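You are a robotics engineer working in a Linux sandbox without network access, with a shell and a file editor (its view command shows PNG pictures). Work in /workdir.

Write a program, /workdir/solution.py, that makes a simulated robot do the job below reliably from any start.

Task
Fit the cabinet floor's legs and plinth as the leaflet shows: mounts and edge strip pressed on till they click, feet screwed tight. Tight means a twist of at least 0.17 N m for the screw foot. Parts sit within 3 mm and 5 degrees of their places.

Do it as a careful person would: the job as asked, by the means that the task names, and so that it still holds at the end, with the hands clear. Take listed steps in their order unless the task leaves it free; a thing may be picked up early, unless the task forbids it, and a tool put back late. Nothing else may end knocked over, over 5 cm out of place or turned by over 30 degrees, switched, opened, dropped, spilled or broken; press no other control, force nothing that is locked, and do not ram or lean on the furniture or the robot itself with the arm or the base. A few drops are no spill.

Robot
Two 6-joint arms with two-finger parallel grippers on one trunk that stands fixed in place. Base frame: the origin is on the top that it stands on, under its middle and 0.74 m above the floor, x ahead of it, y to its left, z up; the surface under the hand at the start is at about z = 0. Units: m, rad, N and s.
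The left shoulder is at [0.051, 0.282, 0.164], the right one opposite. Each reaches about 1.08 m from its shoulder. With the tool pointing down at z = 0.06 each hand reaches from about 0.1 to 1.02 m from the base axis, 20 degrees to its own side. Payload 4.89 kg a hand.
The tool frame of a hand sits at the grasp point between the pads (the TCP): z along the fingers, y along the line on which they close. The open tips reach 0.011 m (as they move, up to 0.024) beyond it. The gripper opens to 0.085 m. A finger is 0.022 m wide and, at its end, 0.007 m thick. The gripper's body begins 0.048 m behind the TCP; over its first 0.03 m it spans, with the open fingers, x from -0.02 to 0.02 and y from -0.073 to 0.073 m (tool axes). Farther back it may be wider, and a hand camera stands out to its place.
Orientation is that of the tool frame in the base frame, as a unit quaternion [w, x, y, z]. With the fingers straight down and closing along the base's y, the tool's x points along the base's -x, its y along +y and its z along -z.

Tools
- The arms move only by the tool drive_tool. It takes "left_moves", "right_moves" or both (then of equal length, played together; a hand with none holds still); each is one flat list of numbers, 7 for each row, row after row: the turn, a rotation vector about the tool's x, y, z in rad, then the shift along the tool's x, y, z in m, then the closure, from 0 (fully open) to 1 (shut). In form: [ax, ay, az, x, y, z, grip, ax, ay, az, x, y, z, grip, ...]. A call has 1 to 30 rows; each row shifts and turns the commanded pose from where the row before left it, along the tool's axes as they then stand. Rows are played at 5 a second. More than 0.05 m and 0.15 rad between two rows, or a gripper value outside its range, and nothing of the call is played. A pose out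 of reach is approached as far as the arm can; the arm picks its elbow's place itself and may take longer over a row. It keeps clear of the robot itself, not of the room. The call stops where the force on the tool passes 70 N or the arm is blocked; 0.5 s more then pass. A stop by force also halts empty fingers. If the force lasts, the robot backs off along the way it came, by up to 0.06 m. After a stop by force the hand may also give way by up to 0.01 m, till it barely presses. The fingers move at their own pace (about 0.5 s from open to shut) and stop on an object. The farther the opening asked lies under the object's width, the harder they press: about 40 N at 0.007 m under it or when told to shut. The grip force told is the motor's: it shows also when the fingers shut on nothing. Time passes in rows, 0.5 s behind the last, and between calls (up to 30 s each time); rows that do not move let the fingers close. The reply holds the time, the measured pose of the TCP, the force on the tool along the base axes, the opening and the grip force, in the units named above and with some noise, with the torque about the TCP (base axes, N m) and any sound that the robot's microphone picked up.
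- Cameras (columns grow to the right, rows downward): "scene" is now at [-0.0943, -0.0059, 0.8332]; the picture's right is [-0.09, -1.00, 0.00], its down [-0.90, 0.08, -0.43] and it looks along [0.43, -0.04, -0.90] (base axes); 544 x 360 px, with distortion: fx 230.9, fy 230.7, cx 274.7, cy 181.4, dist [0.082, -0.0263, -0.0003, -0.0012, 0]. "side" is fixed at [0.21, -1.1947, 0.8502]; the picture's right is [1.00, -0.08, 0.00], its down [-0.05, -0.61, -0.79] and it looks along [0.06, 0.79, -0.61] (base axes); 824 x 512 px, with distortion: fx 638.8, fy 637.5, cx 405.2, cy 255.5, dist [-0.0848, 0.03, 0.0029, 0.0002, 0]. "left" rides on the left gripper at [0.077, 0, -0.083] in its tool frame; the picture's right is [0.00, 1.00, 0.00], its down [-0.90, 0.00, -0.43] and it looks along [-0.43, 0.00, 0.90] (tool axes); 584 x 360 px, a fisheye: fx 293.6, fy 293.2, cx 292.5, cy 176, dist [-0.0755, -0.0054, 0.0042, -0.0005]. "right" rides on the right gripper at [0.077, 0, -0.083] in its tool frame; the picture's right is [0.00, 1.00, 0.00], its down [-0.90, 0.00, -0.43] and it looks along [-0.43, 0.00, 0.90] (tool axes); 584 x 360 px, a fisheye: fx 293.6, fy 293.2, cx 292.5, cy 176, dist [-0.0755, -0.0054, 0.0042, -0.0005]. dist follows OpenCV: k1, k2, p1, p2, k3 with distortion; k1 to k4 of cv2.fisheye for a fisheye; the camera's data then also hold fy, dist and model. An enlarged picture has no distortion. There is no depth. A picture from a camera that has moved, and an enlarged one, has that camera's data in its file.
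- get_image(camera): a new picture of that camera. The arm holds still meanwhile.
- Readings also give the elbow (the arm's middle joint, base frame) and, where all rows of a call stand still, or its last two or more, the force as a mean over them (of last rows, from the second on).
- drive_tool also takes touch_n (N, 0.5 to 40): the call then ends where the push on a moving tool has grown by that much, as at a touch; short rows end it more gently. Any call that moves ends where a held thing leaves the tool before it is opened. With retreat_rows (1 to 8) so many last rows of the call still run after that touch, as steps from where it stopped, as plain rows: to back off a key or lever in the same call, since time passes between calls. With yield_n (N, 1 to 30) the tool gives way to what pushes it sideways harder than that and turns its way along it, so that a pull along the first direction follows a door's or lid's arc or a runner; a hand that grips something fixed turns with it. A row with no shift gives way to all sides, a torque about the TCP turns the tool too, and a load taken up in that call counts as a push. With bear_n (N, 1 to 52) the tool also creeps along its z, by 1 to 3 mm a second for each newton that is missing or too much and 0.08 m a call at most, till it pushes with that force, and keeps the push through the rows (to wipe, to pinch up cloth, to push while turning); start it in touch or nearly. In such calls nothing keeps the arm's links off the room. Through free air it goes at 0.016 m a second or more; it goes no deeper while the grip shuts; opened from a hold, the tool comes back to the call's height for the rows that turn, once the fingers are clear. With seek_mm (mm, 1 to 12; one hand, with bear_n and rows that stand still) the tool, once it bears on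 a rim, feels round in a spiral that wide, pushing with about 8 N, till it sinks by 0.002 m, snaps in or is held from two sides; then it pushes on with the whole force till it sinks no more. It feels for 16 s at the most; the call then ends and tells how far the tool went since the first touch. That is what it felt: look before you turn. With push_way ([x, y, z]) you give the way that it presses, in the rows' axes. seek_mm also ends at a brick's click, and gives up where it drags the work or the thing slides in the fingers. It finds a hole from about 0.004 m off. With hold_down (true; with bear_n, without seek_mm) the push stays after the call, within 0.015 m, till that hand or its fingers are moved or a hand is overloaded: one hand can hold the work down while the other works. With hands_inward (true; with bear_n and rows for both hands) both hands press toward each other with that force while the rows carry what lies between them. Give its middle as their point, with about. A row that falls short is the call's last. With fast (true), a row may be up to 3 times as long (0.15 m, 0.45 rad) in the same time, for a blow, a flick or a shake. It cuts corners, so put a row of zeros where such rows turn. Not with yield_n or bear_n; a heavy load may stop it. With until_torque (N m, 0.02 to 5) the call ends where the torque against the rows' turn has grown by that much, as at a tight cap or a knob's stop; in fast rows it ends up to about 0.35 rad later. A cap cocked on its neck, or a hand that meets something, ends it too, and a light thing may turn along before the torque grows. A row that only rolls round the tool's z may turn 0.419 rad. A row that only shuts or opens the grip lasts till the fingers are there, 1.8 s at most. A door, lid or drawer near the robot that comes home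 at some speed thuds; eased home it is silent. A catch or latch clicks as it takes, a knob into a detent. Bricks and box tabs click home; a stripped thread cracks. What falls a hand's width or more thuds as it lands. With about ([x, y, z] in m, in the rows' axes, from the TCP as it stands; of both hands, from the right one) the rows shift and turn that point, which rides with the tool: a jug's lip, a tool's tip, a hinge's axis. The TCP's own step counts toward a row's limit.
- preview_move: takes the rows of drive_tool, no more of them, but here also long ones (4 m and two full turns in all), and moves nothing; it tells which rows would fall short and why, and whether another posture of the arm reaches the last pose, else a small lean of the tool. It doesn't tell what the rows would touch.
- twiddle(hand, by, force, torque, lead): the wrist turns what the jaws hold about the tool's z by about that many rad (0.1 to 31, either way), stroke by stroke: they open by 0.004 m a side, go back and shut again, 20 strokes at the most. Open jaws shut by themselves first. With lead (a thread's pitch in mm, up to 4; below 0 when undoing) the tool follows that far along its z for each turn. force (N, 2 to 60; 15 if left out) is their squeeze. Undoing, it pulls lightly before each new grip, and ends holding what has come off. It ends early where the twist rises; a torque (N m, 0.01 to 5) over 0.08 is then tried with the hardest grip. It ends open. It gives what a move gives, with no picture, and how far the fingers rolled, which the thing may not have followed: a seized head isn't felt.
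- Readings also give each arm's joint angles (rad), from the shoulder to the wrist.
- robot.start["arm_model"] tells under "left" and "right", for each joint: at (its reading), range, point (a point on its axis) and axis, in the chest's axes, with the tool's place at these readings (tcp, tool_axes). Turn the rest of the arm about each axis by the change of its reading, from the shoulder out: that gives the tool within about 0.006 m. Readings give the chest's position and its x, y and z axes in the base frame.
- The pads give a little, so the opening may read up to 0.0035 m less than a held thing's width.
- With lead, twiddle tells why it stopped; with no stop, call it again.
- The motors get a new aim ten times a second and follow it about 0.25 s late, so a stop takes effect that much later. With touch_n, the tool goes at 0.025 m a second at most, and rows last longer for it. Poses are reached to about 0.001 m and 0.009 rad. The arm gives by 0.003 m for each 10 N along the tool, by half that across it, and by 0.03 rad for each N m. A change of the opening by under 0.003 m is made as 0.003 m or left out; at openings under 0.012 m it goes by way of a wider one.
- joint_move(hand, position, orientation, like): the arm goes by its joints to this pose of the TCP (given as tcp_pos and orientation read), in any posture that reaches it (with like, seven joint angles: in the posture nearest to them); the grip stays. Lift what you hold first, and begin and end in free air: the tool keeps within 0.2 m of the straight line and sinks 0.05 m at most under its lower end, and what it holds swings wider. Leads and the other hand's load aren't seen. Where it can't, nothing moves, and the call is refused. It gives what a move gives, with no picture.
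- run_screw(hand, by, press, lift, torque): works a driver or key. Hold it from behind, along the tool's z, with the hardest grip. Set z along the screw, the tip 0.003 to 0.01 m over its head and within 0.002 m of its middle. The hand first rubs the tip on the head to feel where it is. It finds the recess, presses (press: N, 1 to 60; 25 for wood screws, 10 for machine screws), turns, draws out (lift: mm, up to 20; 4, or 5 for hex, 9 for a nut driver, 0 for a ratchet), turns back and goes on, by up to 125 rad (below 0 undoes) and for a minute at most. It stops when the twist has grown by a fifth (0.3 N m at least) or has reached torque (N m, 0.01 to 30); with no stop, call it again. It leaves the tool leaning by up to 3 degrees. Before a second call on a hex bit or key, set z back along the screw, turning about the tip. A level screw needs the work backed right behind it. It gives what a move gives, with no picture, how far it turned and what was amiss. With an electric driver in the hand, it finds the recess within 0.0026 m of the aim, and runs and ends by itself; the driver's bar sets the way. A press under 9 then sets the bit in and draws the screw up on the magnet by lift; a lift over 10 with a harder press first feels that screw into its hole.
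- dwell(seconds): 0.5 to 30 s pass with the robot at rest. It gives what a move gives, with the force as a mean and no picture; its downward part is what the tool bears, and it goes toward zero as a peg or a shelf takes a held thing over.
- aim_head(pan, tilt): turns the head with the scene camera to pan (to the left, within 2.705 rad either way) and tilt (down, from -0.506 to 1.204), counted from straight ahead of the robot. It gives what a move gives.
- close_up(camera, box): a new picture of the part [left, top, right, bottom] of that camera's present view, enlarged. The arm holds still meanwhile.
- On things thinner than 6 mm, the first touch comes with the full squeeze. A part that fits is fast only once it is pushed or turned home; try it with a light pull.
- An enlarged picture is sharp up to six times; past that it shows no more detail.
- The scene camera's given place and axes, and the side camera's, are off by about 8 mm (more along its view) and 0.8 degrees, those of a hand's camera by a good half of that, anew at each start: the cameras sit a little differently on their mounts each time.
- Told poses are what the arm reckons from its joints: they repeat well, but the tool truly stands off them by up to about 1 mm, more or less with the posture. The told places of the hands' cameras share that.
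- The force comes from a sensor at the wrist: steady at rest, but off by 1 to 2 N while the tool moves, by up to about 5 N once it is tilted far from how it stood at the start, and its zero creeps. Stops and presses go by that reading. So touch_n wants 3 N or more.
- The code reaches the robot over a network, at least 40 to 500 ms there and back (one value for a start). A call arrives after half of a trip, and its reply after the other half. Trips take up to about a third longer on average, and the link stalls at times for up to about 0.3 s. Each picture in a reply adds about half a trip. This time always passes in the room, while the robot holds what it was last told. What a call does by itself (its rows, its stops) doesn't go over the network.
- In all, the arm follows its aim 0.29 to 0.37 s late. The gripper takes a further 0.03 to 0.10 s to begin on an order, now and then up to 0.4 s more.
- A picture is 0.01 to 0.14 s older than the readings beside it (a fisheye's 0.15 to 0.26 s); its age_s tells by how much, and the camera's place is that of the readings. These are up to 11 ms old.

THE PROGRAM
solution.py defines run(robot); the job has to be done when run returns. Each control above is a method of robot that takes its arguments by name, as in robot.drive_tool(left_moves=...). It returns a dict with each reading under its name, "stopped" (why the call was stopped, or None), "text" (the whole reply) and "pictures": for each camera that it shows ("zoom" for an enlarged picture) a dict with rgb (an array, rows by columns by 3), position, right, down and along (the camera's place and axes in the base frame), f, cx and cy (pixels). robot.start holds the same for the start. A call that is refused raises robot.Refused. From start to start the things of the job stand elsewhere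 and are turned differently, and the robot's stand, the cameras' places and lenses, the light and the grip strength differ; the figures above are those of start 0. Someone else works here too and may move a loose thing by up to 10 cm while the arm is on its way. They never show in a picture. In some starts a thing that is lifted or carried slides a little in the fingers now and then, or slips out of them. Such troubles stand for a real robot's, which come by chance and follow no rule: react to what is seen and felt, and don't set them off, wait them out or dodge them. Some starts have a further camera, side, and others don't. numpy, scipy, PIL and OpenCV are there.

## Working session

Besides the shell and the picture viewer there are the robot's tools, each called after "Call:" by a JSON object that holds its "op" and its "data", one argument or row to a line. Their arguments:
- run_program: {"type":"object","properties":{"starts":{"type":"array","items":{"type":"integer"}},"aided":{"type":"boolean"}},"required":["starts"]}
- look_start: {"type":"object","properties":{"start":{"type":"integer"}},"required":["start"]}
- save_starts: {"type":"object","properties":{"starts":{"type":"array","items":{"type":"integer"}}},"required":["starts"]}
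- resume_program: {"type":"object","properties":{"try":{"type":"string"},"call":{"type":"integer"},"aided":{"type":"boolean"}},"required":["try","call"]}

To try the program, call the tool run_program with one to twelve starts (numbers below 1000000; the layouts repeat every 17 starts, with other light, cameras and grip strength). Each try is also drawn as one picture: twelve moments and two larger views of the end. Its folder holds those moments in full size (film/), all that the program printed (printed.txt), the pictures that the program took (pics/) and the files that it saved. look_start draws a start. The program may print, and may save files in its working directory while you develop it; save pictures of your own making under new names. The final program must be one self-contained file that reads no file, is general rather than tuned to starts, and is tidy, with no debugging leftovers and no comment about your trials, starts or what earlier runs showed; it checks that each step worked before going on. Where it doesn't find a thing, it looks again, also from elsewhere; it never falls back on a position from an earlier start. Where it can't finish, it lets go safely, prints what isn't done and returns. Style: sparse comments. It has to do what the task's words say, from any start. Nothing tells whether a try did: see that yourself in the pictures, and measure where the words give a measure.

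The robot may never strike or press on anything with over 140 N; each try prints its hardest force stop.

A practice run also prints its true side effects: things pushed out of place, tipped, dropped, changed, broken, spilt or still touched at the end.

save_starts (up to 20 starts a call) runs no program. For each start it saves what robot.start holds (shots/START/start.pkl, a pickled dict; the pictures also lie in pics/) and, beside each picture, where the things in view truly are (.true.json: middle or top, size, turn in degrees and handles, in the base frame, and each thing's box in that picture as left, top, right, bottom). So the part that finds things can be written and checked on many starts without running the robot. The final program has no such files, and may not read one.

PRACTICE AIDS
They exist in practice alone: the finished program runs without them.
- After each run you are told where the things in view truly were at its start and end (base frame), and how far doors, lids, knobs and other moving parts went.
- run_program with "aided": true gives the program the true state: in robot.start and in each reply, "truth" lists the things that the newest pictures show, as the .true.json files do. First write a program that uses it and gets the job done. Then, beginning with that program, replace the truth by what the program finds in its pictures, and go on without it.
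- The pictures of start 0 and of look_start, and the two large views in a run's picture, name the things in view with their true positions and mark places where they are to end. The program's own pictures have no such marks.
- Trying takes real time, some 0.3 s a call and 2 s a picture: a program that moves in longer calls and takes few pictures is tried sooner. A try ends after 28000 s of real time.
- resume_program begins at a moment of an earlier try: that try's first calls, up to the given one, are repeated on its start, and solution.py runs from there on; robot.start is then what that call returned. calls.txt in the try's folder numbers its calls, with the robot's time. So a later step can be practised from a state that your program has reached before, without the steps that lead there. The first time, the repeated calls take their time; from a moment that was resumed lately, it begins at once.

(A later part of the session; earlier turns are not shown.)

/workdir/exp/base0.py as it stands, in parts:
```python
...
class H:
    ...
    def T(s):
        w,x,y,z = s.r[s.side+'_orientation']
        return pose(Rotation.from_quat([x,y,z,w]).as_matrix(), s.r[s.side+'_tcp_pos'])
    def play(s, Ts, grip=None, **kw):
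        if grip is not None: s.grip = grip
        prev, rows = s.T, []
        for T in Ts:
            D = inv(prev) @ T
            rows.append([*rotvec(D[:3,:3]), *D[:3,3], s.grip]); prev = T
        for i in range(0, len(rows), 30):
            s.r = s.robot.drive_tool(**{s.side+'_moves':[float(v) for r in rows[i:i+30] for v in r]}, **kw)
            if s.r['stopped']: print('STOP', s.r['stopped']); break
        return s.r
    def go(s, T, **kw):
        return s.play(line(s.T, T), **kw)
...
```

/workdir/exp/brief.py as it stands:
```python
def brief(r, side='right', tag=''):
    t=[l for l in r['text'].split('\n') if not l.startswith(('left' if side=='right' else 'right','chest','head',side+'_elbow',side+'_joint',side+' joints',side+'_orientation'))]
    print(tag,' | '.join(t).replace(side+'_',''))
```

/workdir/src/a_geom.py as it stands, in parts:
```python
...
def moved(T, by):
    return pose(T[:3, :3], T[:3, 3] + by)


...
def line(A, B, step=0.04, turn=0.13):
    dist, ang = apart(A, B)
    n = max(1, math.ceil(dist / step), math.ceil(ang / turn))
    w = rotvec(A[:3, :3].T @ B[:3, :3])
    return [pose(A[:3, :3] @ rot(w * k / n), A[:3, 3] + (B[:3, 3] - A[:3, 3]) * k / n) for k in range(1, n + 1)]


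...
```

```bash
cd /workdir
cat > exp/e9.py <<'E'
def run(robot):
    R, L = H(robot,'right'), H(robot,'left')
    def rel(d, n=2, tag='', grip=1.0):
        v=[float(x) for x in R.T[:3,:3].T@np.array(d)/1000]
        R.r=r=robot.drive_tool(right_moves=[0,0,0,*v,grip]+[0,0,0,0,0,0,grip]*(n-1))
        print(tag, r['right_tcp_pos'], r['right_force'], r.get('heard',''))
    R.grip=0.25
    T0=R.T
    R.go(moved(T0,Z*0.035)); R.play([R.T]*3,grip=1.0)
    R.go(moved(T0,Z*0.026))
    R.play(line(R.T,moved(T0,Z*0.015),0.002),touch_n=4)
    for i in range(5): rel((-0.7,-0.4,-3),tag='down')
    for i in range(3): rel((0.7,0.4,3),tag='up')
    for d in ((1,0,0),(0,1,0)):
        for s in (1,1,-1,-1,-1,-1,1,1): rel(np.array(d)*s*1.3,tag='side')
    rel((1.4,0.8,9),tag='off')
E
cat src/a_geom.py exp/base0.py exp/brief.py exp/e9.py | sed "s/if s.r\['stopped'\]: print('STOP', s.r\['stopped'\]); break/if s.r['stopped']: break/" > solution.py
```

```text
(no output)
```

Call:
{"op": "resume_program", "data": {
  "try": "008_start0",
  "call": 99
}}

```text
start 0: the program ran to its end; ended at 230 s after 29 calls; force stops 0; side effects: none; picture: runs/012_start0/film.png
truly, at the start (base frame, m): cabinet floor panel middle [0.275, -0.049, 0.012], turned -8.0 degrees; plinth clip middle [0.429, 0.306, 0.015], turned -164.0 degrees; plinth clip middle [0.437, -0.383, 0.015], turned -164.0 degrees; plinth board middle [0.34, 0.16, 0.047], turned 0.0 degrees; leg mount middle [0.503, 0.247, 0.02], turned -124.0 degrees; screw foot middle [0.469, 0.4, 0.028], turned 24.0 degrees; leg mount middle [0.172, -0.38, 0.02], turned -93.0 degrees; screw foot middle [0.369, -0.521, 0.028], turned 119.0 degrees; leg mount middle [0.226, 0.416, 0.02], turned -164.0 degrees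; screw foot middle [0.329, 0.388, 0.028], turned 80.0 degrees; leg mount middle [0.399, -0.238, 0.032], turned 7.0 degrees; screw foot middle [0.223, -0.479, 0.028], turned 49.0 degrees; plinth edge strip middle [0.272, -0.261, 0.008], turned -170.0 degrees; leaflet middle [0.638, -0.111, 0.133], turned -95.0 degrees; taped screw carton middle [0.71, -0.6, 0.03], turned -98.0 degrees
truly, at the end (base frame, m): cabinet floor panel middle [0.282, -0.041, 0.012], turned -14.0 degrees; plinth clip middle [0.429, 0.306, 0.015], turned -164.0 degrees; plinth clip middle [0.437, -0.383, 0.015], turned -164.0 degrees; plinth board middle [0.34, 0.16, 0.047], turned 0.0 degrees; leg mount middle [0.503, 0.247, 0.02], turned -124.0 degrees; screw foot middle [0.469, 0.4, 0.028], turned 24.0 degrees; leg mount middle [0.172, -0.38, 0.02], turned -93.0 degrees; screw foot middle [0.371, -0.117, 0.083], turned -148.0 degrees; leg mount middle [0.226, 0.416, 0.02], turned -164.0 degrees; screw foot middle [0.329, 0.388, 0.028], turned 80.0 degrees; leg mount middle [0.371, -0.117, 0.041], turned 165.0 degrees; screw foot middle [0.223, -0.479, 0.028], turned 49.0 degrees; plinth edge strip middle [0.269, -0.261, 0.008], turned -170.0 degrees; leaflet middle [0.638, -0.111, 0.133], turned -95.0 degrees
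down [0.3716, -0.119, 0.1347] [-1.2, -1.4, 8.4] 
down [0.3715, -0.1192, 0.1346] [-0.4, 0.1, 15.6] 
down [0.3715, -0.1192, 0.1346] [-1.9, -0.6, 23.3] 
down [0.3713, -0.1193, 0.1345] [-0.7, 0.9, 29.7] 
down [0.3711, -0.1193, 0.1345] [0.5, 0.0, 36.6] 
up [0.3712, -0.1193, 0.1345] [-0.1, 1.1, 29.7] 
up [0.3713, -0.1192, 0.1346] [-1.7, -0.6, 23.1] 
up [0.3713, -0.1192, 0.1346] [-0.2, 0.1, 15.1] 
side [0.3715, -0.1192, 0.1346] [-2.6, 0.5, 15.7] 
side [0.3716, -0.1192, 0.1346] [-5.8, 0.7, 16.6] 
side [0.3716, -0.1192, 0.1346] [-3.1, 0.3, 16.0] 
side [0.3714, -0.1192, 0.1346] [-0.5, 0.0, 15.4] 
side [0.3712, -0.1192, 0.1346] [2.5, 0.3, 14.7] 
side [0.371, -0.1192, 0.1346] [5.6, 0.0, 13.7] 
side [0.3711, -0.1192, 0.1346] [3.2, 0.3, 14.3] 
side [0.3713, -0.1192, 0.1346] [0.5, 0.3, 15.1] 
side [0.3714, -0.119, 0.1346] [-0.3, -2.2, 15.9] 
side [0.3714, -0.1189, 0.1346] [-0.9, -5.9, 16.1] 
side [0.3714, -0.119, 0.1346] [-0.4, -3.1, 15.8] 
side [0.3713, -0.1192, 0.1346] [-0.2, -0.1, 15.2] 
side [0.3713, -0.1194, 0.1346] [0.3, 3.4, 14.8] 
side [0.3712, -0.1195, 0.1346] [0.5, 6.8, 14.2] 
side [0.3713, -0.1194, 0.1346] [-2.3, 4.3, 15.4] 
side [0.3712, -0.1193, 0.1346] [-0.2, 1.0, 15.2] 
off [0.3721, -0.1193, 0.1378] [1.4, -0.3, 0.0]
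```

```bash
cd /workdir; ls; cat src/a_geom.py
```

```text
exp
pics
runs
shots
solution.py
src
start0
tools
v
import math

import cv2
import numpy as np
from scipy.optimize import least_squares
from scipy.spatial.transform import Rotation

X, Y, Z = np.eye(3)


# ---------------------------------------------------------------- geometry

def unit(v):
    v = np.asarray(v, float)
    return v / np.maximum(np.linalg.norm(v, axis=-1, keepdims=True), 1e-12)


def rot(v):
    return cv2.Rodrigues(np.asarray(v, float).reshape(3, 1))[0]


def rotvec(R):
    return Rotation.from_matrix(R).as_rotvec()


def pose(R=None, p=(0, 0, 0)):
    T = np.eye(4)
    if R is not None:
        T[:3, :3] = R
    T[:3, 3] = p
    return T


def inv(T):
    return pose(T[:3, :3].T, -T[:3, :3].T @ T[:3, 3])


def apply(T, pts):
    return np.asarray(pts, float) @ T[:3, :3].T + T[:3, 3]


def shift(x=0.0, y=0.0, z=0.0):
    return pose(None, (x, y, z))


def spin(angle):
    return pose(rot(Z * angle))


def moved(T, by):
    return pose(T[:3, :3], T[:3, 3] + by)


def flat_pose(x, y, z, yaw):
    return pose(rot(Z * yaw), (x, y, z))


def heading(angle):
    return np.array([math.cos(angle), math.sin(angle), 0.0])


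def yaw_of(T):
    return math.atan2(T[1, 0], T[0, 0])


def wrap(angle, period=2 * math.pi):
    return (angle + period / 2) % period - period / 2


def angle_between(a, b):
    return math.acos(float(np.clip(unit(a) @ unit(b), -1, 1)))


def frame(z, y):
    z = unit(z)
    y = unit(y - z * (y @ z))
    return np.column_stack([np.cross(y, z), y, z])


def apart(A, B):
    return np.linalg.norm(A[:3, 3] - B[:3, 3]), np.linalg.norm(rotvec(A[:3, :3].T @ B[:3, :3]))


def line(A, B, step=0.04, turn=0.13):
    dist, ang = apart(A, B)
    n = max(1, math.ceil(dist / step), math.ceil(ang / turn))
    w = rotvec(A[:3, :3].T @ B[:3, :3])
    return [pose(A[:3, :3] @ rot(w * k / n), A[:3, 3] + (B[:3, 3] - A[:3, 3]) * k / n) for k in range(1, n + 1)]


def ring(radius, z, n=24, centre=(0, 0)):
    a = np.arange(n) * 2 * math.pi / n
    return np.column_stack([centre[0] + radius * np.cos(a), centre[1] + radius * np.sin(a), np.full(n, z)])
```

```bash
cd /workdir; cat exp/base0.py; cat exp/cal1.py; cat exp/meas.py; cat tools/mont.py; ls exp runs shots/0 shots/0/pics
```

```text
import pickle
CAM = pose(np.column_stack([Y, [-0.9030, 0, -0.4297], [-0.4297, 0, 0.9030]]), (0.077, 0, -0.083))
class H:
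    def __init__(s, robot, side):
        s.robot, s.side, s.r, s.grip = robot, side, robot.start, 0.0
    @property
    def T(s):
        w,x,y,z = s.r[s.side+'_orientation']
        return pose(Rotation.from_quat([x,y,z,w]).as_matrix(), s.r[s.side+'_tcp_pos'])
    def play(s, Ts, grip=None, **kw):
        if grip is not None: s.grip = grip
        prev, rows = s.T, []
        for T in Ts:
            D = inv(prev) @ T
            rows.append([*rotvec(D[:3,:3]), *D[:3,3], s.grip]); prev = T
        for i in range(0, len(rows), 30):
            s.r = s.robot.drive_tool(**{s.side+'_moves':[float(v) for r in rows[i:i+30] for v in r]}, **kw)
            if s.r['stopped']: print('STOP', s.r['stopped']); break
        return s.r
    def go(s, T, **kw):
        return s.play(line(s.T, T), **kw)
    def view(s, target, dist, lean=0.0, az=0.0, yaw=0.0):
        along = -(math.cos(lean)*Z + math.sin(lean)*heading(az))
        C = pose(frame(along, heading(yaw)), np.array(target) - along*dist)
        s.go(C @ inv(CAM))
    def pic(s, zoom=1, at=(292,176)):
        if zoom == 1: r = s.robot.get_image(camera=s.side); return r['pictures'][s.side]
        w,h = 292/zoom, 180/zoom
        r = s.robot.close_up(camera=s.side, box=[int(at[0]-w),int(at[1]-h),int(at[0]+w),int(at[1]+h)]); return r['pictures']['zoom']
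import sys,pickle; sys.path[:0]=['tools','src']
from a_geom import *
np.set_printoptions(precision=4,suppress=True,linewidth=150)
class View:
    def __init__(s,p):
        s.rgb=p['rgb']; R=np.column_stack([p['right'],p['down'],p['along']]); u,_,vt=np.linalg.svd(R)
        s.told=pose(u@vt,p['position']); s.T=s.told; s.f=np.array([p['f'],p.get('fy',p['f'])]); s.c=np.array([p['cx'],p['cy']]); s.model=p.get('model'); s.dist=p.get('dist')
    def project(s,P,fs=1):
        c=(P-s.T[:3,3])@s.T[:3,:3]; r=np.hypot(c[:,0],c[:,1])+1e-12
        if s.model=='fisheye':
            t=np.arctan2(r,c[:,2]); k=s.dist; t2=t*t
            xy=c[:,:2]*(t*(1+t2*(k[0]+t2*(k[1]+t2*(k[2]+t2*k[3]))))/r)[:,None]
        else: xy=c[:,:2]/c[:,2:]
        return xy*s.f*fs+s.c
d=pickle.load(open('runs/004_start0/e1.pkl','rb'))
if __name__=='__main__':
    V=[View(d[k]) for k in d if k[0]=='p']
    H0=np.array([[sx*x,y,0] for sx in(-1,1) for x in(0.091,0.123) for y in(-0.055,0.06)])
    P0=flat_pose(0.275,-0.049,0.021,math.radians(-8))
    obs=[]
    for vi,v in enumerate(V):
        g=v.rgb.mean(2); n,lab,st,ce=cv2.connectedComponentsWithStats((g<150).astype(np.uint8))
        uv=v.project(apply(P0,H0))
        for hi,u in enumerate(uv):
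            ok=[i for i in range(1,n) if 15<st[i,4]<400 and np.linalg.norm(ce[i]-u)<16]
            if not ok: continue
            i=min(ok,key=lambda i:np.linalg.norm(ce[i]-u))
            m=cv2.dilate((lab==i).astype(np.uint8),np.ones((5,5)))>0
            w=np.clip((np.percentile(g[m],90)-g)/(np.percentile(g[m],90)-120),0,1)*m; yy,xx=np.nonzero(m)
            obs.append((vi,hi,(w[m]@xx)/w.sum(),(w[m]@yy)/w.sum(),math.sqrt(w.sum()/math.pi)))
    obs=np.array(obs); print(len(obs))
    def res(x):
        E=pose(rot(x[:3]),x[3:6]); H=np.column_stack([x[6:22].reshape(8,2),np.full(8,x[22])]); out=[]
        for vi,v in enumerate(V):
            v.T=v.told@E; o=obs[obs[:,0]==vi]; out.append((v.project(H[o[:,1].astype(int)])-o[:,2:4]).ravel())
        return np.concatenate(out)
    x=np.r_[np.zeros(6),apply(P0,H0)[:,:2].ravel(),0.021]
    r=least_squares(res,x,x_scale=0.001); x=r.x
    print('E',x[:6],'z',x[22],'rms',r.fun.std()); print(r.fun.reshape(-1,2).round(1).T)
    print(apply(inv(P0),np.column_stack([x[6:22].reshape(8,2),np.full(8,x[22])])))
    print('sd',np.sqrt(np.diag(np.linalg.inv(r.jac.T@r.jac)))[:6]*r.fun.std())
    print(obs[obs[:,0]==3][:,4]*0.36/357)
    np.save('exp/E.npy',pose(rot(x[:3]),x[3:6]))
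import sys,pickle; sys.path[:0]=['tools','src','exp']
from cal1 import *
from mont import mont
E=np.load('exp/E.npy')
def outline(v,pieces,T,sp=5):
    hs=[]
    for P in pieces:
        uv=v.project(apply(T,P)); i=cv2.convexHull(uv.astype(np.float32),returnPoints=False)[:,0]; hs.append((uv[i],i))
    out=[]
    for k,(h,i) in enumerate(hs):
        e=np.roll(h,-1,0)-h; L=np.linalg.norm(e,axis=1); cs=np.r_[0,np.cumsum(L)]; s=np.arange(sp/2,cs[-1],sp); j=np.searchsorted(cs,s)-1; t=(s-cs[j])/L[j]
        p=h[j]+e[j]*t[:,None]; n=unit(np.column_stack([e[j,1],-e[j,0]])); keep=np.ones(len(p),bool)
        for m,(g,_) in enumerate(hs):
            if m!=k:
                f=np.roll(g,-1,0)-g; nn=unit(np.column_stack([f[:,1],-f[:,0]])); keep&=((p+2*n)@nn.T-(g*nn).sum(1)).max(1)>1.5
        for a,b,c,dd in zip(i[j][keep],np.roll(i,-1)[j][keep],t[keep],n[keep]): out.append((k,a,b,c,*dd))
    return np.array(out)
def pts(pieces,o):
    off=np.r_[0,np.cumsum([len(p) for p in pieces])]; A=np.vstack(pieces); k=off[o[:,0].astype(int)]
    return A[k+o[:,1].astype(int)]*(1-o[:,3:4])+A[k+o[:,2].astype(int)]*o[:,3:4]
def fit(V,model,x0,T0s,which,cls,name,Rs=(30,20,12,8,5,4,3)):
    n=len(x0); x=np.r_[x0,np.zeros(6*len(T0s)),np.zeros(2*len(V))]
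    Tof=lambda x,w: T0s[w]@pose(rot(x[n+6*w:n+6*w+3]),x[n+6*w+3:n+6*w+6])
    for R in Rs:
        data=[]
        for vi,v in enumerate(V):
            T=Tof(x,which[vi]); o=outline(v,model(x[:n]),T); uv=v.project(apply(T,pts(model(x[:n]),o)))+1000*x[n+6*len(T0s)+2*vi:][:2]; N=o[:,4:6]
            s=np.arange(-R-4,R+5); g=(uv[:,None]+N[:,None]*s[None,:,None]).astype(np.float32)
            im=cv2.GaussianBlur(v.rgb.astype(np.float32),(0,0),0.8); pr=cv2.remap(im,g[...,0],g[...,1],cv2.INTER_LINEAR); c=cls(pr).astype(float)
            gr=np.linalg.norm(np.gradient(pr,axis=1),axis=2); sc=gr*np.roll(c,3,1)*(1-np.roll(c,-3,1))*np.exp(-.5*(s/R)**2); sc[:,:4]=0; sc[:,-4:]=0
            j=sc.argmax(1); a=np.arange(len(j)); ok=sc[a,j]>3; j=np.clip(j,1,len(s)-2)
            dl=np.clip(.5*(gr[a,j-1]-gr[a,j+1])/(gr[a,j-1]-2*gr[a,j]+gr[a,j+1]-1e-9),-1,1)
            data.append((o[ok],(uv+N*(s[j]+dl)[:,None])[ok]))
        def res(y):
            M=model(y[:n]); return np.concatenate([((v.project(apply(Tof(y,which[vi]),pts(M,o)))+1000*y[n+6*len(T0s)+2*vi:][:2]-q)*o[:,4:6]).sum(1) for vi,(v,(o,q)) in enumerate(zip(V,data))]+[(y[:n]-x0)*300,y[n+6*len(T0s):]*2000,y[n:n+6*len(T0s)]*3])
        r=least_squares(res,x,x_scale=0.001,loss='soft_l1',f_scale=max(.5,R/6),max_nfev=15); x=r.x
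    print(name,'dims mm',(x[:n]*1000).round(2),'med',np.median(abs(r.fun)),'shift',x[n+6*len(T0s):]*1000)
    for w in range(len(T0s)): T=Tof(x,w); print(T[:3,3],'z',T[:3,2],'yaw',math.degrees(yaw_of(T)))
    ims=[]
    for vi,v in enumerate(V):
        im=v.rgb.copy(); T=Tof(x,which[vi]); o=outline(v,model(x[:n]),T,4)
        for u in v.project(apply(T,pts(model(x[:n]),o)))+1000*x[n+6*len(T0s)+2*vi:][:2]: cv2.circle(im,(int(u[0]*8),int(u[1]*8)),6,(0,255,0),-1,cv2.LINE_AA,3)
        ims.append(im)
    return ims
def views(ks):
    V=[View(d[k]) for k in ks]
    for v in V: v.T=v.told@E
    return V
def lathe(prof,c=(0,0),n=48): return np.vstack([ring(r,z,n,c) for r,z in prof])
def prism(pr,h): return np.array([[s*h,y,z] for s in(-1,1) for y,z in pr])
def mount(x):
    a,b,rc,t,R,H,rp,lp,rp2,ch=x
    k=ring(rc,0,24); fl=k+np.sign(k.round(9)+1e-12*np.roll(k,-6,0))*[a-rc,b-rc,0]
    return [np.vstack([fl,fl+[0,0,t]]),lathe([(R,t),(R,H-0.001),(R-0.001,H)])]+[lathe([(rp,0),(rp,-lp+ch),(rp2,-lp)],(s*0.016,0),24) for s in(-1,1)]
def foot(x):
    r1,z1,r2,z2,r3=x
    return [lathe([(r1-0.002,0),(r1,0.002),(r1,z1)]),lathe([(r2,z1),(r2,z2)]),lathe([(r3,z2),(r3,0.055),(r3-0.001,0.056)])]
def clip(x):
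    R,h,w,t,y1,y2,y3,y4,H,k=x
    return [lathe([(R,0),(R,h-.001),(R-.001,h)]),prism([(-.02,0),(-.02,t),(-y4,t),(-y4,0)],w),prism([(-y1,0),(-y1,H),(-y2,H-k),(-y2,0)],w),prism([(-y3,0),(-y3,H-k),(-y4,H),(-y4,0)],w)]
if __name__=='__main__':
    def mp(c,yaw,tilt): T=flat_pose(*c,math.radians(yaw))@pose(rot(X*math.radians(tilt))); return T@shift(z=-0.0195)
    a=fit(views(['m0','m1','m2','m3']),mount,np.array([29,21,8,4,16.5,50,5,11,3.5,2])/1000,[mp([0.399,-0.238,0.032],7,90),mp([0.172,-0.38,0.02],-93,95)],[0,0,0,1],lambda p:(p.max(-1)<85)&(p[...,1]-p[...,0]<12)&(p[...,0]-p[...,2]<16),'mount')
    b=fit(views(['f0','f1','f2','f3','f4']),foot,np.array([11,14,17,42,25.5])/1000,[shift(0.369,-0.521,0)],[0]*5,lambda p:(p[...,0]-p[...,2]<0.2*p[...,0]),'foot')
    c=fit(views(['c0','c1','c2','c3','c4']),clip,np.array([22,20,11,3,30,33,46.5,50,30,8])/1000,[flat_pose(0.437,-0.383,0,math.radians(-164))@shift(y=0.014)],[0]*5,lambda p:(p[...,0]>1.7*p[...,1]),'clip')
    mont([x[60:524,60:524] for x in a+b[1:]+c[:1]+c[2:]],'v/a.png',4,(400,400))
import cv2, numpy as np
def mont(ims, path, cols=3, size=(584,360), names=None, rgb=True):
    g=[]
    for i,x in enumerate(ims):
        x=cv2.resize(np.ascontiguousarray(x[:,:,::-1] if rgb else x),size,interpolation=cv2.INTER_CUBIC if size[0]>x.shape[1] else cv2.INTER_AREA)
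        if names: cv2.putText(x,str(names[i]),(5,20),0,0.6,(0,255,255),2)
        g.append(x)
    while len(g)%cols: g.append(np.zeros_like(g[0]))
    cv2.imwrite(path,np.vstack([np.hstack(g[i:i+cols]) for i in range(0,len(g),cols)]))
exp:
E.npy
base0.py
brief.py
cal1.py
e1.py
e2.py
e3.py
e4.py
e5.py
e6.py
e7.py
e8.py
e9.py
ecc.py
meas.py

runs:
002_start0
003_start0
004_start0
005_start0
006_start0
007_start0
008_start0
009_start0
010_start0
011_start0
012_start0

shots/0:
pics
start.pkl

shots/0/pics:
000_left.json
000_left.png
000_left.true.json
000_right.json
000_right.png
000_right.true.json
000_scene.json
000_scene.png
000_scene.true.json
000_side.json
000_side.png
000_side.true.json
```

View /workdir/start0/pics/000_side.png

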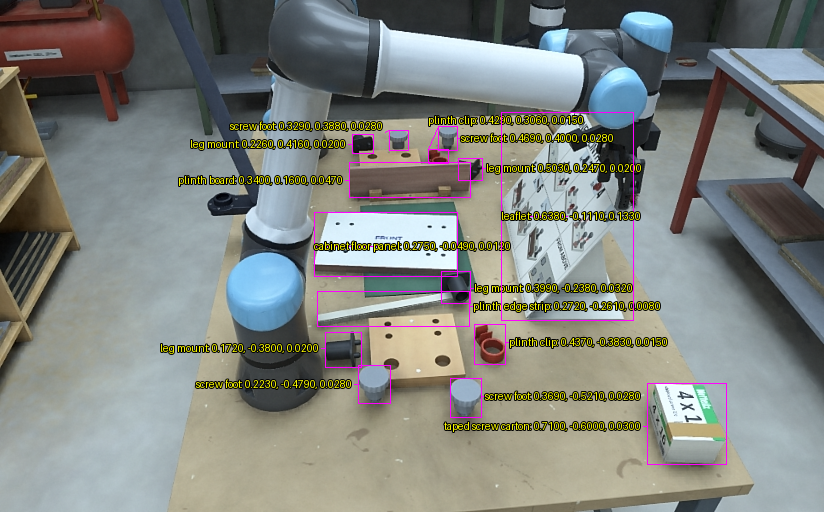

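```bash
cd /workdir; ls v tools; cat tools/truth.py; cat shots/0/pics/000_scene.true.json | head -c 3000; echo; cat exp/e9.py; cat exp/brief.py
```

```text
tools:
mont.py

v:
a.png
b.png
leaf.png
side0.png
side12.png
side16.png
side4.png
side8.png
{"time_s": 0.0, "things": [{"name": "cabinet floor panel", "centre": [0.275, -0.049, 0.012], "size": [0.3, 0.2, 0.018], "yaw": -8.0, "tilt": 0, "foot_top_z": [0.003, 0.021], "box": [246, 149, 303, 224]}, {"name": "plinth clip", "centre": [0.429, 0.306, 0.015], "size": [0.044, 0.072, 0.03], "yaw": -164.0, "tilt": 0, "foot_top_z": [0.0, 0.03], "box": [175, 149, 195, 163]}, {"name": "plinth clip", "centre": [0.437, -0.383, 0.015], "size": [0.044, 0.072, 0.03], "yaw": -164.0, "tilt": 0, "foot_top_z": [0.0, 0.03], "box": [342, 136, 361, 150]}, {"name": "plinth board", "centre": [0.34, 0.16, 0.047], "size": [0.296, 0.012, 0.078], "yaw": 0.0, "tilt": 0, "foot_top_z": [0.008, 0.086], "box": [216, 131, 224, 209]}, {"name": "leg mount", "centre": [0.503, 0.247, 0.02], "size": [0.058, 0.042, 0.061], "yaw": -124.0, "tilt": 95, "foot_top_z": [-0.004, 0.043], "box": [193, 131, 211, 148]}, {"name": "screw foot", "centre": [0.469, 0.4, 0.028], "size": [0.052, 0.052, 0.056], "yaw": 24.0, "tilt": 0, "foot_top_z": [0.0, 0.056], "box": [151, 139, 167, 153]}, {"name": "leg mount", "centre": [0.172, -0.38, 0.02], "size": [0.058, 0.042, 0.061], "yaw": -93.0, "tilt": 95, "foot_top_z": [-0.004, 0.043]}, {"name": "screw foot", "centre": [0.369, -0.521, 0.028], "size": [0.052, 0.052, 0.056], "yaw": 119.0, "tilt": 0, "foot_top_z": [0.0, 0.056]}, {"name": "leg mount", "centre": [0.226, 0.416, 0.02], "size": [0.058, 0.042, 0.061], "yaw": -164.0, "tilt": 95, "foot_top_z": [-0.004, 0.043]}, {"name": "screw foot", "centre": [0.329, 0.388, 0.028], "size": [0.052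, 0.052, 0.056], "yaw": 80.0, "tilt": 0, "foot_top_z": [0.0, 0.056], "box": [149, 169, 166, 184]}, {"name": "leg mount", "centre": [0.399, -0.238, 0.032], "size": [0.058, 0.042, 0.061], "yaw": 7.0, "tilt": 90, "foot_top_z": [0.011, 0.053], "box": [312, 144, 328, 159]}, {"name": "screw foot", "centre": [0.223, -0.479, 0.028], "size": [0.052, 0.052, 0.056], "yaw": 49.0, "tilt": 0, "foot_top_z": [0.0, 0.056]}, {"name": "plinth edge strip", "centre": [0.272, -0.261, 0.008], "size": [0.303, 0.019, 0.015], "yaw": -170.0, "tilt": 0, "foot_top_z": [0.0, 0.015], "box": [318, 155, 343, 207]}, {"name": "leaflet", "centre": [0.638, -0.111, 0.133], "size": [0.42, 0.193, 0.265], "yaw": -95.0, "tilt": 0, "foot_top_z": [0.0, 0.265], "box": [226, 47, 343, 129]}, {"name": "taped screw carton", "centre": [0.71, -0.6, 0.03], "size": [0.11, 0.08, 0.06], "yaw": -98.0, "tilt": 0, "foot_top_z": [0.0, 0.06], "box": [371, 76, 384, 99]}]}
def run(robot):
    R, L = H(robot,'right'), H(robot,'left')
    def rel(d, n=2, tag='', grip=1.0):
        v=[float(x) for x in R.T[:3,:3].T@np.array(d)/1000]
        R.r=r=robot.drive_tool(right_moves=[0,0,0,*v,grip]+[0,0,0,0,0,0,grip]*(n-1))
        print(tag, r['right_tcp_pos'], r['right_force'], r.get('heard',''))
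    R.grip=0.25
    T0=R.T
    R.go(moved(T0,Z*0.035)); R.play([R.T]*3,grip=1.0)
    R.go(moved(T0,Z*0.026))
    R.play(line(R.T,moved(T0,Z*0.015),0.002),touch_n=4)
    for i in range(5): rel((-0.7,-0.4,-3),tag='down')
    for i in range(3): rel((0.7,0.4,3),tag='up')
    for d in ((1,0,0),(0,1,0)):
        for s in (1,1,-1,-1,-1,-1,1,1): rel(np.array(d)*s*1.3,tag='side')
    rel((1.4,0.8,9),tag='off')
def brief(r, side='right', tag=''):
    t=[l for l in r['text'].split('\n') if not l.startswith(('left' if side=='right' else 'right','chest','head',side+'_elbow',side+'_joint',side+' joints',side+'_orientation'))]
    print(tag,' | '.join(t).replace(side+'_',''))cat: tools/truth.py: No such file or directory
```

```bash
cd /workdir; cat > tools/lay.py <<'E'
import json,glob,pickle,sys
import numpy as np
def truth(n):
    seen={}
    out=[]
    for f in sorted(glob.glob(f'/workdir/shots/{n}/pics/*.true.json')):
        for t in json.load(open(f))['things']:
            k=(t['name'],tuple(t['centre']))
            if k not in seen: seen[k]=1; out.append(t)
    return out
if __name__=='__main__':
    for n in range(17):
        T=truth(n); s=pickle.load(open(f'/workdir/shots/{n}/start.pkl','rb'))
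        print(n,list(s['pictures']),s['left_tcp_pos'],s['right_tcp_pos'])
        for nm in sorted({t['name'] for t in T}):
            print('   ',nm[:14].ljust(14),' '.join('(%d,%d,%d y%d t%d)'%(*[round(1000*v) for v in t['centre']],t['yaw'],t['tilt']) for t in T if t['name']==nm))
E
python tools/lay.py
```

```text
0 ['scene', 'right', 'left', 'side'] [0.6594, 0.2449, 0.25] [0.6533, -0.2818, 0.2712]
    cabinet floor  (275,-49,12 y-8 t0)
    leaflet        (638,-111,133 y-95 t0)
    leg mount      (503,247,20 y-124 t95) (172,-380,20 y-93 t95) (226,416,20 y-164 t95) (399,-238,32 y7 t90)
    plinth board   (340,160,47 y0 t0)
    plinth clip    (429,306,15 y-164 t0) (437,-383,15 y-164 t0)
    plinth edge st (272,-261,8 y-170 t0)
    screw foot     (469,400,28 y24 t0) (369,-521,28 y119 t0) (329,388,28 y80 t0) (223,-479,28 y49 t0)
    taped screw ca (710,-600,30 y-98 t0)
1 ['scene', 'right', 'left', 'side'] [0.4724, -0.0429, 0.2862] [0.4868, -0.4822, 0.3184]
    cabinet floor  (228,-171,12 y-13 t0)
    leaflet        (633,-103,133 y-89 t0)
    leg mount      (344,301,20 y1 t95) (298,-362,20 y89 t95) (444,280,20 y-171 t95) (195,-359,20 y-73 t95)
    plinth board   (340,60,47 y0 t0)
    plinth clip    (479,163,15 y53 t0) (513,-504,15 y-83 t0)
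    plinth edge st (488,-268,8 y-92 t0)
    screw foot     (108,225,28 y17 t0) (192,-579,28 y51 t180) (196,158,28 y142 t0) (343,-594,28 y52 t0)
    taped screw ca (710,-700,30 y-98 t0)
2 ['scene', 'right', 'left', 'side'] [0.4574, 0.5422, 0.295] [0.4747, 0.0267, 0.3041]
    cabinet floor  (199,160,12 y-84 t1)
    leaflet        (629,91,133 y-93 t0)
    leg mount      (387,245,23 y-96 t95) (145,-176,20 y-82 t95) (174,549,20 y49 t95) (438,102,23 y-3 t95)
    plinth board   (340,360,47 y0 t0)
    plinth clip    (546,557,15 y31 t0) (510,-227,15 y22 t0)
    plinth edge st (351,-70,8 y-2 t0)
    screw foot     (403,472,28 y117 t0) (229,-292,28 y-164 t0) (472,297,28 y107 t0) (340,-335,28 y-26 t0)
3 ['scene', 'right', 'left', 'side'] [0.5607, 0.0178, 0.2489] [0.4281, -0.8368, 0.2944]
    cabinet floor  (330,-150,12 y-90 t0)
    leaflet        (630,-78,133 y-93 t0)
    leg mount      (510,215,20 y164 t95) (204,-392,20 y107 t95) (172,176,20 y108 t95) (504,-415,20 y149 t95)
    plinth board   (340,60,47 y0 t0)
    plinth clip    (301,325,15 y-139 t0) (465,-544,15 y109 t0)
    plinth edge st (340,-359,8 y0 t0)
    screw foot     (158,271,28 y123 t0) (192,-505,28 y116 t0) (421,327,28 y90 t0) (310,-657,28 y92 t0)
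    taped screw ca (710,-700,30 y-98 t0)
4 ['scene', 'right', 'left', 'side'] [0.6394, 0.1006, 0.2627] [0.5415, -0.3728, 0.2578]
    cabinet floor  (283,-95,12 y176 t0)
    leaflet        (625,-174,133 y-85 t0)
    leg mount      (489,206,20 y-104 t95) (405,-342,27 y-82 t91) (181,134,20 y89 t95) (180,-546,20 y-177 t95)
    plinth board   (340,60,47 y0 t0)
    plinth clip    (353,320,15 y179 t0) (538,-479,15 y-8 t0)
    plinth edge st (320,-358,8 y-9 t0)
    screw foot     (106,146,28 y-12 t0) (135,-270,28 y-79 t0) (190,318,28 y68 t0) (447,-624,28 y-65 t0)
    taped screw ca (710,-700,30 y-98 t0)
5 ['scene', 'right', 'left', 'side'] [0.5176, 0.2166, 0.346] [0.5797, -0.1797, 0.3482]
    cabinet floor  (330,50,12 y-90 t0)
    leaflet        (628,11,133 y-92 t0)
    leg mount      (173,315,20 y-17 t95) (470,-216,20 y149 t95) (430,443,20 y128 t95) (71,-111,20 y-34 t95)
    plinth board   (340,260,47 y0 t0)
    plinth clip    (514,324,15 y-71 t0) (119,-241,15 y-26 t0)
    plinth edge st (261,-147,8 y-5 t0)
    screw foot     (179,501,28 y-106 t0) (255,-325,36 y-90 t0) (137,131,28 y163 t0) (432,-387,28 y64 t0)
6 ['scene', 'right', 'left', 'side'] [0.6407, 0.166, 0.2465] [0.6561, -0.3441, 0.2924]
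    cabinet floor  (304,-64,12 y91 t0)
    leaflet        (601,-79,133 y-97 t0)
    leg mount      (112,286,20 y-47 t95) (368,-283,25 y102 t108) (110,82,20 y-165 t95) (248,-324,34 y-102 t94)
    plinth board   (290,110,47 y0 t0)
    plinth clip    (546,259,15 y160 t0) (448,-534,15 y84 t0)
    plinth edge st (290,-310,8 y0 t0)
    screw foot     (105,188,20 y-83 t73) (80,-549,20 y-100 t72) (350,299,28 y17 t0) (393,-393,28 y103 t0)
    taped screw ca (660,-650,30 y-98 t0)
7 ['scene', 'right', 'left', 'side'] [0.561, 0.0072, 0.3071] [0.4924, -0.5511, 0.2488]
    cabinet floor  (310,-110,12 y-170 t0)
    leaflet        (634,-212,133 y-93 t0)
    leg mount      (173,253,20 y-129 t95) (445,-578,20 y-4 t95) (414,138,20 y-144 t95) (218,-387,27 y-53 t112)
    plinth board   (340,60,47 y0 t0)
    plinth clip    (545,216,15 y54 t0) (622,-477,15 y-73 t0)
    plinth edge st (340,-360,8 y0 t0)
    screw foot     (91,105,28 y98 t0) (288,-288,31 y1 t0) (294,341,28 y-86 t0) (366,-595,28 y65 t0)
    taped screw ca (710,-700,30 y-98 t0)
8 ['scene', 'right', 'left', 'side'] [0.6227, 0.2053, 0.2642] [0.5777, -0.2872, 0.3038]
    cabinet floor  (330,-50,12 y-90 t0)
    leaflet        (655,-27,133 y-92 t0)
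    leg mount      (308,404,20 y-12 t95) (400,-286,29 y179 t80) (167,11,20 y-121 t95) (228,-261,31 y-173 t90)
    plinth board   (340,160,47 y0 t0)
    plinth clip    (556,286,15 y89 t0) (575,-311,15 y-8 t0)
    plinth edge st (340,-260,8 y0 t0)
    screw foot     (185,275,28 y-55 t0) (34,-262,28 y-156 t0) (400,383,28 y3 t0) (166,-527,28 y21 t0)
    taped screw ca (710,-600,30 y-98 t0)
9 ['scene', 'right', 'left', 'side'] [0.545, 0.2373, 0.2821] [0.4985, -0.2572, 0.3325]
    cabinet floor  (213,-12,12 y-95 t2)
    leaflet        (637,30,133 y-85 t0)
    leg mount      (285,437,20 y81 t95) (484,-392,20 y-178 t95) (345,290,44 y-90 t0) (451,-5,21 y122 t99)
    plinth board   (340,210,47 y0 t0)
    plinth clip    (461,332,15 y176 t0) (406,-275,15 y-170 t0)
    plinth edge st (340,-210,8 y0 t0)
    screw foot     (359,523,28 y-53 t180) (249,-490,28 y-116 t0) (606,337,28 y129 t0) (411,-368,20 y133 t72)
10 ['scene', 'right', 'left', 'side'] [0.5605, -0.0242, 0.3016] [0.4694, -0.417, 0.3108]
    cabinet floor  (349,-161,12 y101 t0)
    leaflet        (655,-186,133 y-91 t0)
    leg mount      (182,-133,20 y99 t95) (527,-458,20 y119 t95) (272,295,20 y61 t95) (184,-248,20 y25 t95)
    plinth board   (340,60,47 y0 t0)
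    plinth clip    (489,134,15 y62 t0) (414,-456,15 y173 t0)
    plinth edge st (357,-374,8 y-6 t0)
    screw foot     (104,86,28 y-134 t0) (424,-598,28 y-77 t0) (625,130,28 y17 t0) (153,-567,28 y-78 t0)
11 ['scene', 'right', 'left', 'side'] [0.6119, 0.4091, 0.291] [0.5372, -0.1635, 0.3449]
    cabinet floor  (296,13,12 y9 t0)
    leaflet        (649,54,133 y-97 t0)
    leg mount      (276,289,45 y0 t4) (243,-428,20 y56 t95) (309,538,20 y170 t95) (170,-338,20 y-17 t95)
    plinth board   (340,260,47 y0 t0)
    plinth clip    (552,356,15 y-49 t0) (498,-316,15 y163 t0)
    plinth edge st (225,-150,8 y3 t0)
    screw foot     (201,425,28 y116 t0) (355,-394,28 y-62 t0) (402,475,28 y61 t0) (556,-220,28 y167 t0)
12 ['scene', 'right', 'left', 'side'] [0.4696, 0.477, 0.2582] [0.5594, -0.0417, 0.249]
    cabinet floor  (330,150,12 y-90 t0)
    leaflet        (622,80,133 y-92 t0)
    leg mount      (255,440,44 y-90 t0) (469,-246,20 y-100 t95) (147,176,20 y-23 t95) (437,-183,20 y-37 t95)
    plinth board   (340,360,47 y0 t0)
    plinth clip    (511,425,15 y-34 t0) (47,-116,15 y84 t0)
    plinth edge st (327,-58,8 y0 t0)
    screw foot     (146,522,28 y-165 t0) (340,-299,28 y30 t0) (406,524,28 y-165 t0) (345,-225,36 y-90 t0)
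    taped screw ca (710,-400,30 y-98 t0)
13 ['scene', 'right', 'left', 'side'] [0.5848, 0.1798, 0.3465] [0.5835, -0.4092, 0.244]
    cabinet floor  (261,-12,12 y-180 t0)
    leaflet        (634,-120,133 y-88 t0)
    leg mount      (527,293,20 y38 t95) (275,-521,20 y-63 t95) (423,336,20 y-12 t95) (183,-302,20 y138 t95)
    plinth board   (340,160,47 y0 t0)
    plinth clip    (546,201,15 y95 t0) (476,-392,15 y45 t0)
    plinth edge st (340,-260,8 y0 t0)
    screw foot     (187,343,28 y-138 t0) (178,-480,20 y-39 t72) (335,405,20 y28 t73) (105,-203,28 y88 t0)
    taped screw ca (710,-600,30 y-98 t0)
14 ['scene', 'right', 'left', 'side'] [0.5957, 0.0725, 0.2641] [0.4998, -0.3642, 0.3447]
    cabinet floor  (247,-74,12 y-28 t0)
    leaflet        (642,-110,133 y-85 t0)
    leg mount      (186,153,20 y26 t95) (527,-374,20 y97 t95) (345,190,44 y-90 t0) (270,-284,28 y-19 t40)
    plinth board   (340,110,47 y0 t0)
    plinth clip    (511,215,15 y-133 t0) (245,-576,15 y-118 t0)
    plinth edge st (256,-316,8 y7 t0)
    screw foot     (117,302,28 y-81 t180) (477,-462,28 y83 t0) (293,366,28 y169 t0) (419,-403,20 y83 t72)
15 ['scene', 'right', 'left', 'side'] [0.4275, 0.467, 0.3454] [0.6537, -0.2822, 0.2722]
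    cabinet floor  (332,142,12 y0 t0)
    leg mount      (255,440,44 y-90 t0) (300,-67,20 y60 t95) (146,313,20 y-143 t95) (194,-211,20 y11 t95)
    plinth board   (340,360,47 y0 t0)
    plinth clip    (304,627,15 y137 t0) (485,-154,15 y96 t0)
    plinth edge st (157,-148,8 y81 t0)
    screw foot     (187,542,28 y108 t0) (345,-324,28 y-7 t0) (468,492,28 y6 t0) (401,-53,28 y-8 t0)
    taped screw ca (710,-400,30 y-98 t0)
16 ['scene', 'right', 'left', 'side'] [0.6056, 0.4418, 0.2771] [0.6527, -0.2818, 0.2714]
    cabinet floor  (287,15,12 y-2 t0)
    leaflet        (617,66,133 y-91 t0)
    leg mount      (186,388,20 y122 t95) (507,-243,20 y-50 t95) (261,177,23 y-82 t95) (150,-184,28 y-155 t32)
    plinth board   (340,260,47 y0 t0)
    plinth clip    (493,343,15 y-178 t0) (632,-239,15 y61 t0)
    plinth edge st (276,-155,8 y-2 t0)
    screw foot     (202,504,28 y99 t0) (255,-384,28 y47 t0) (345,425,36 y-90 t0) (146,-266,28 y165 t0)
    taped screw ca (710,-500,30 y-98 t0)
```

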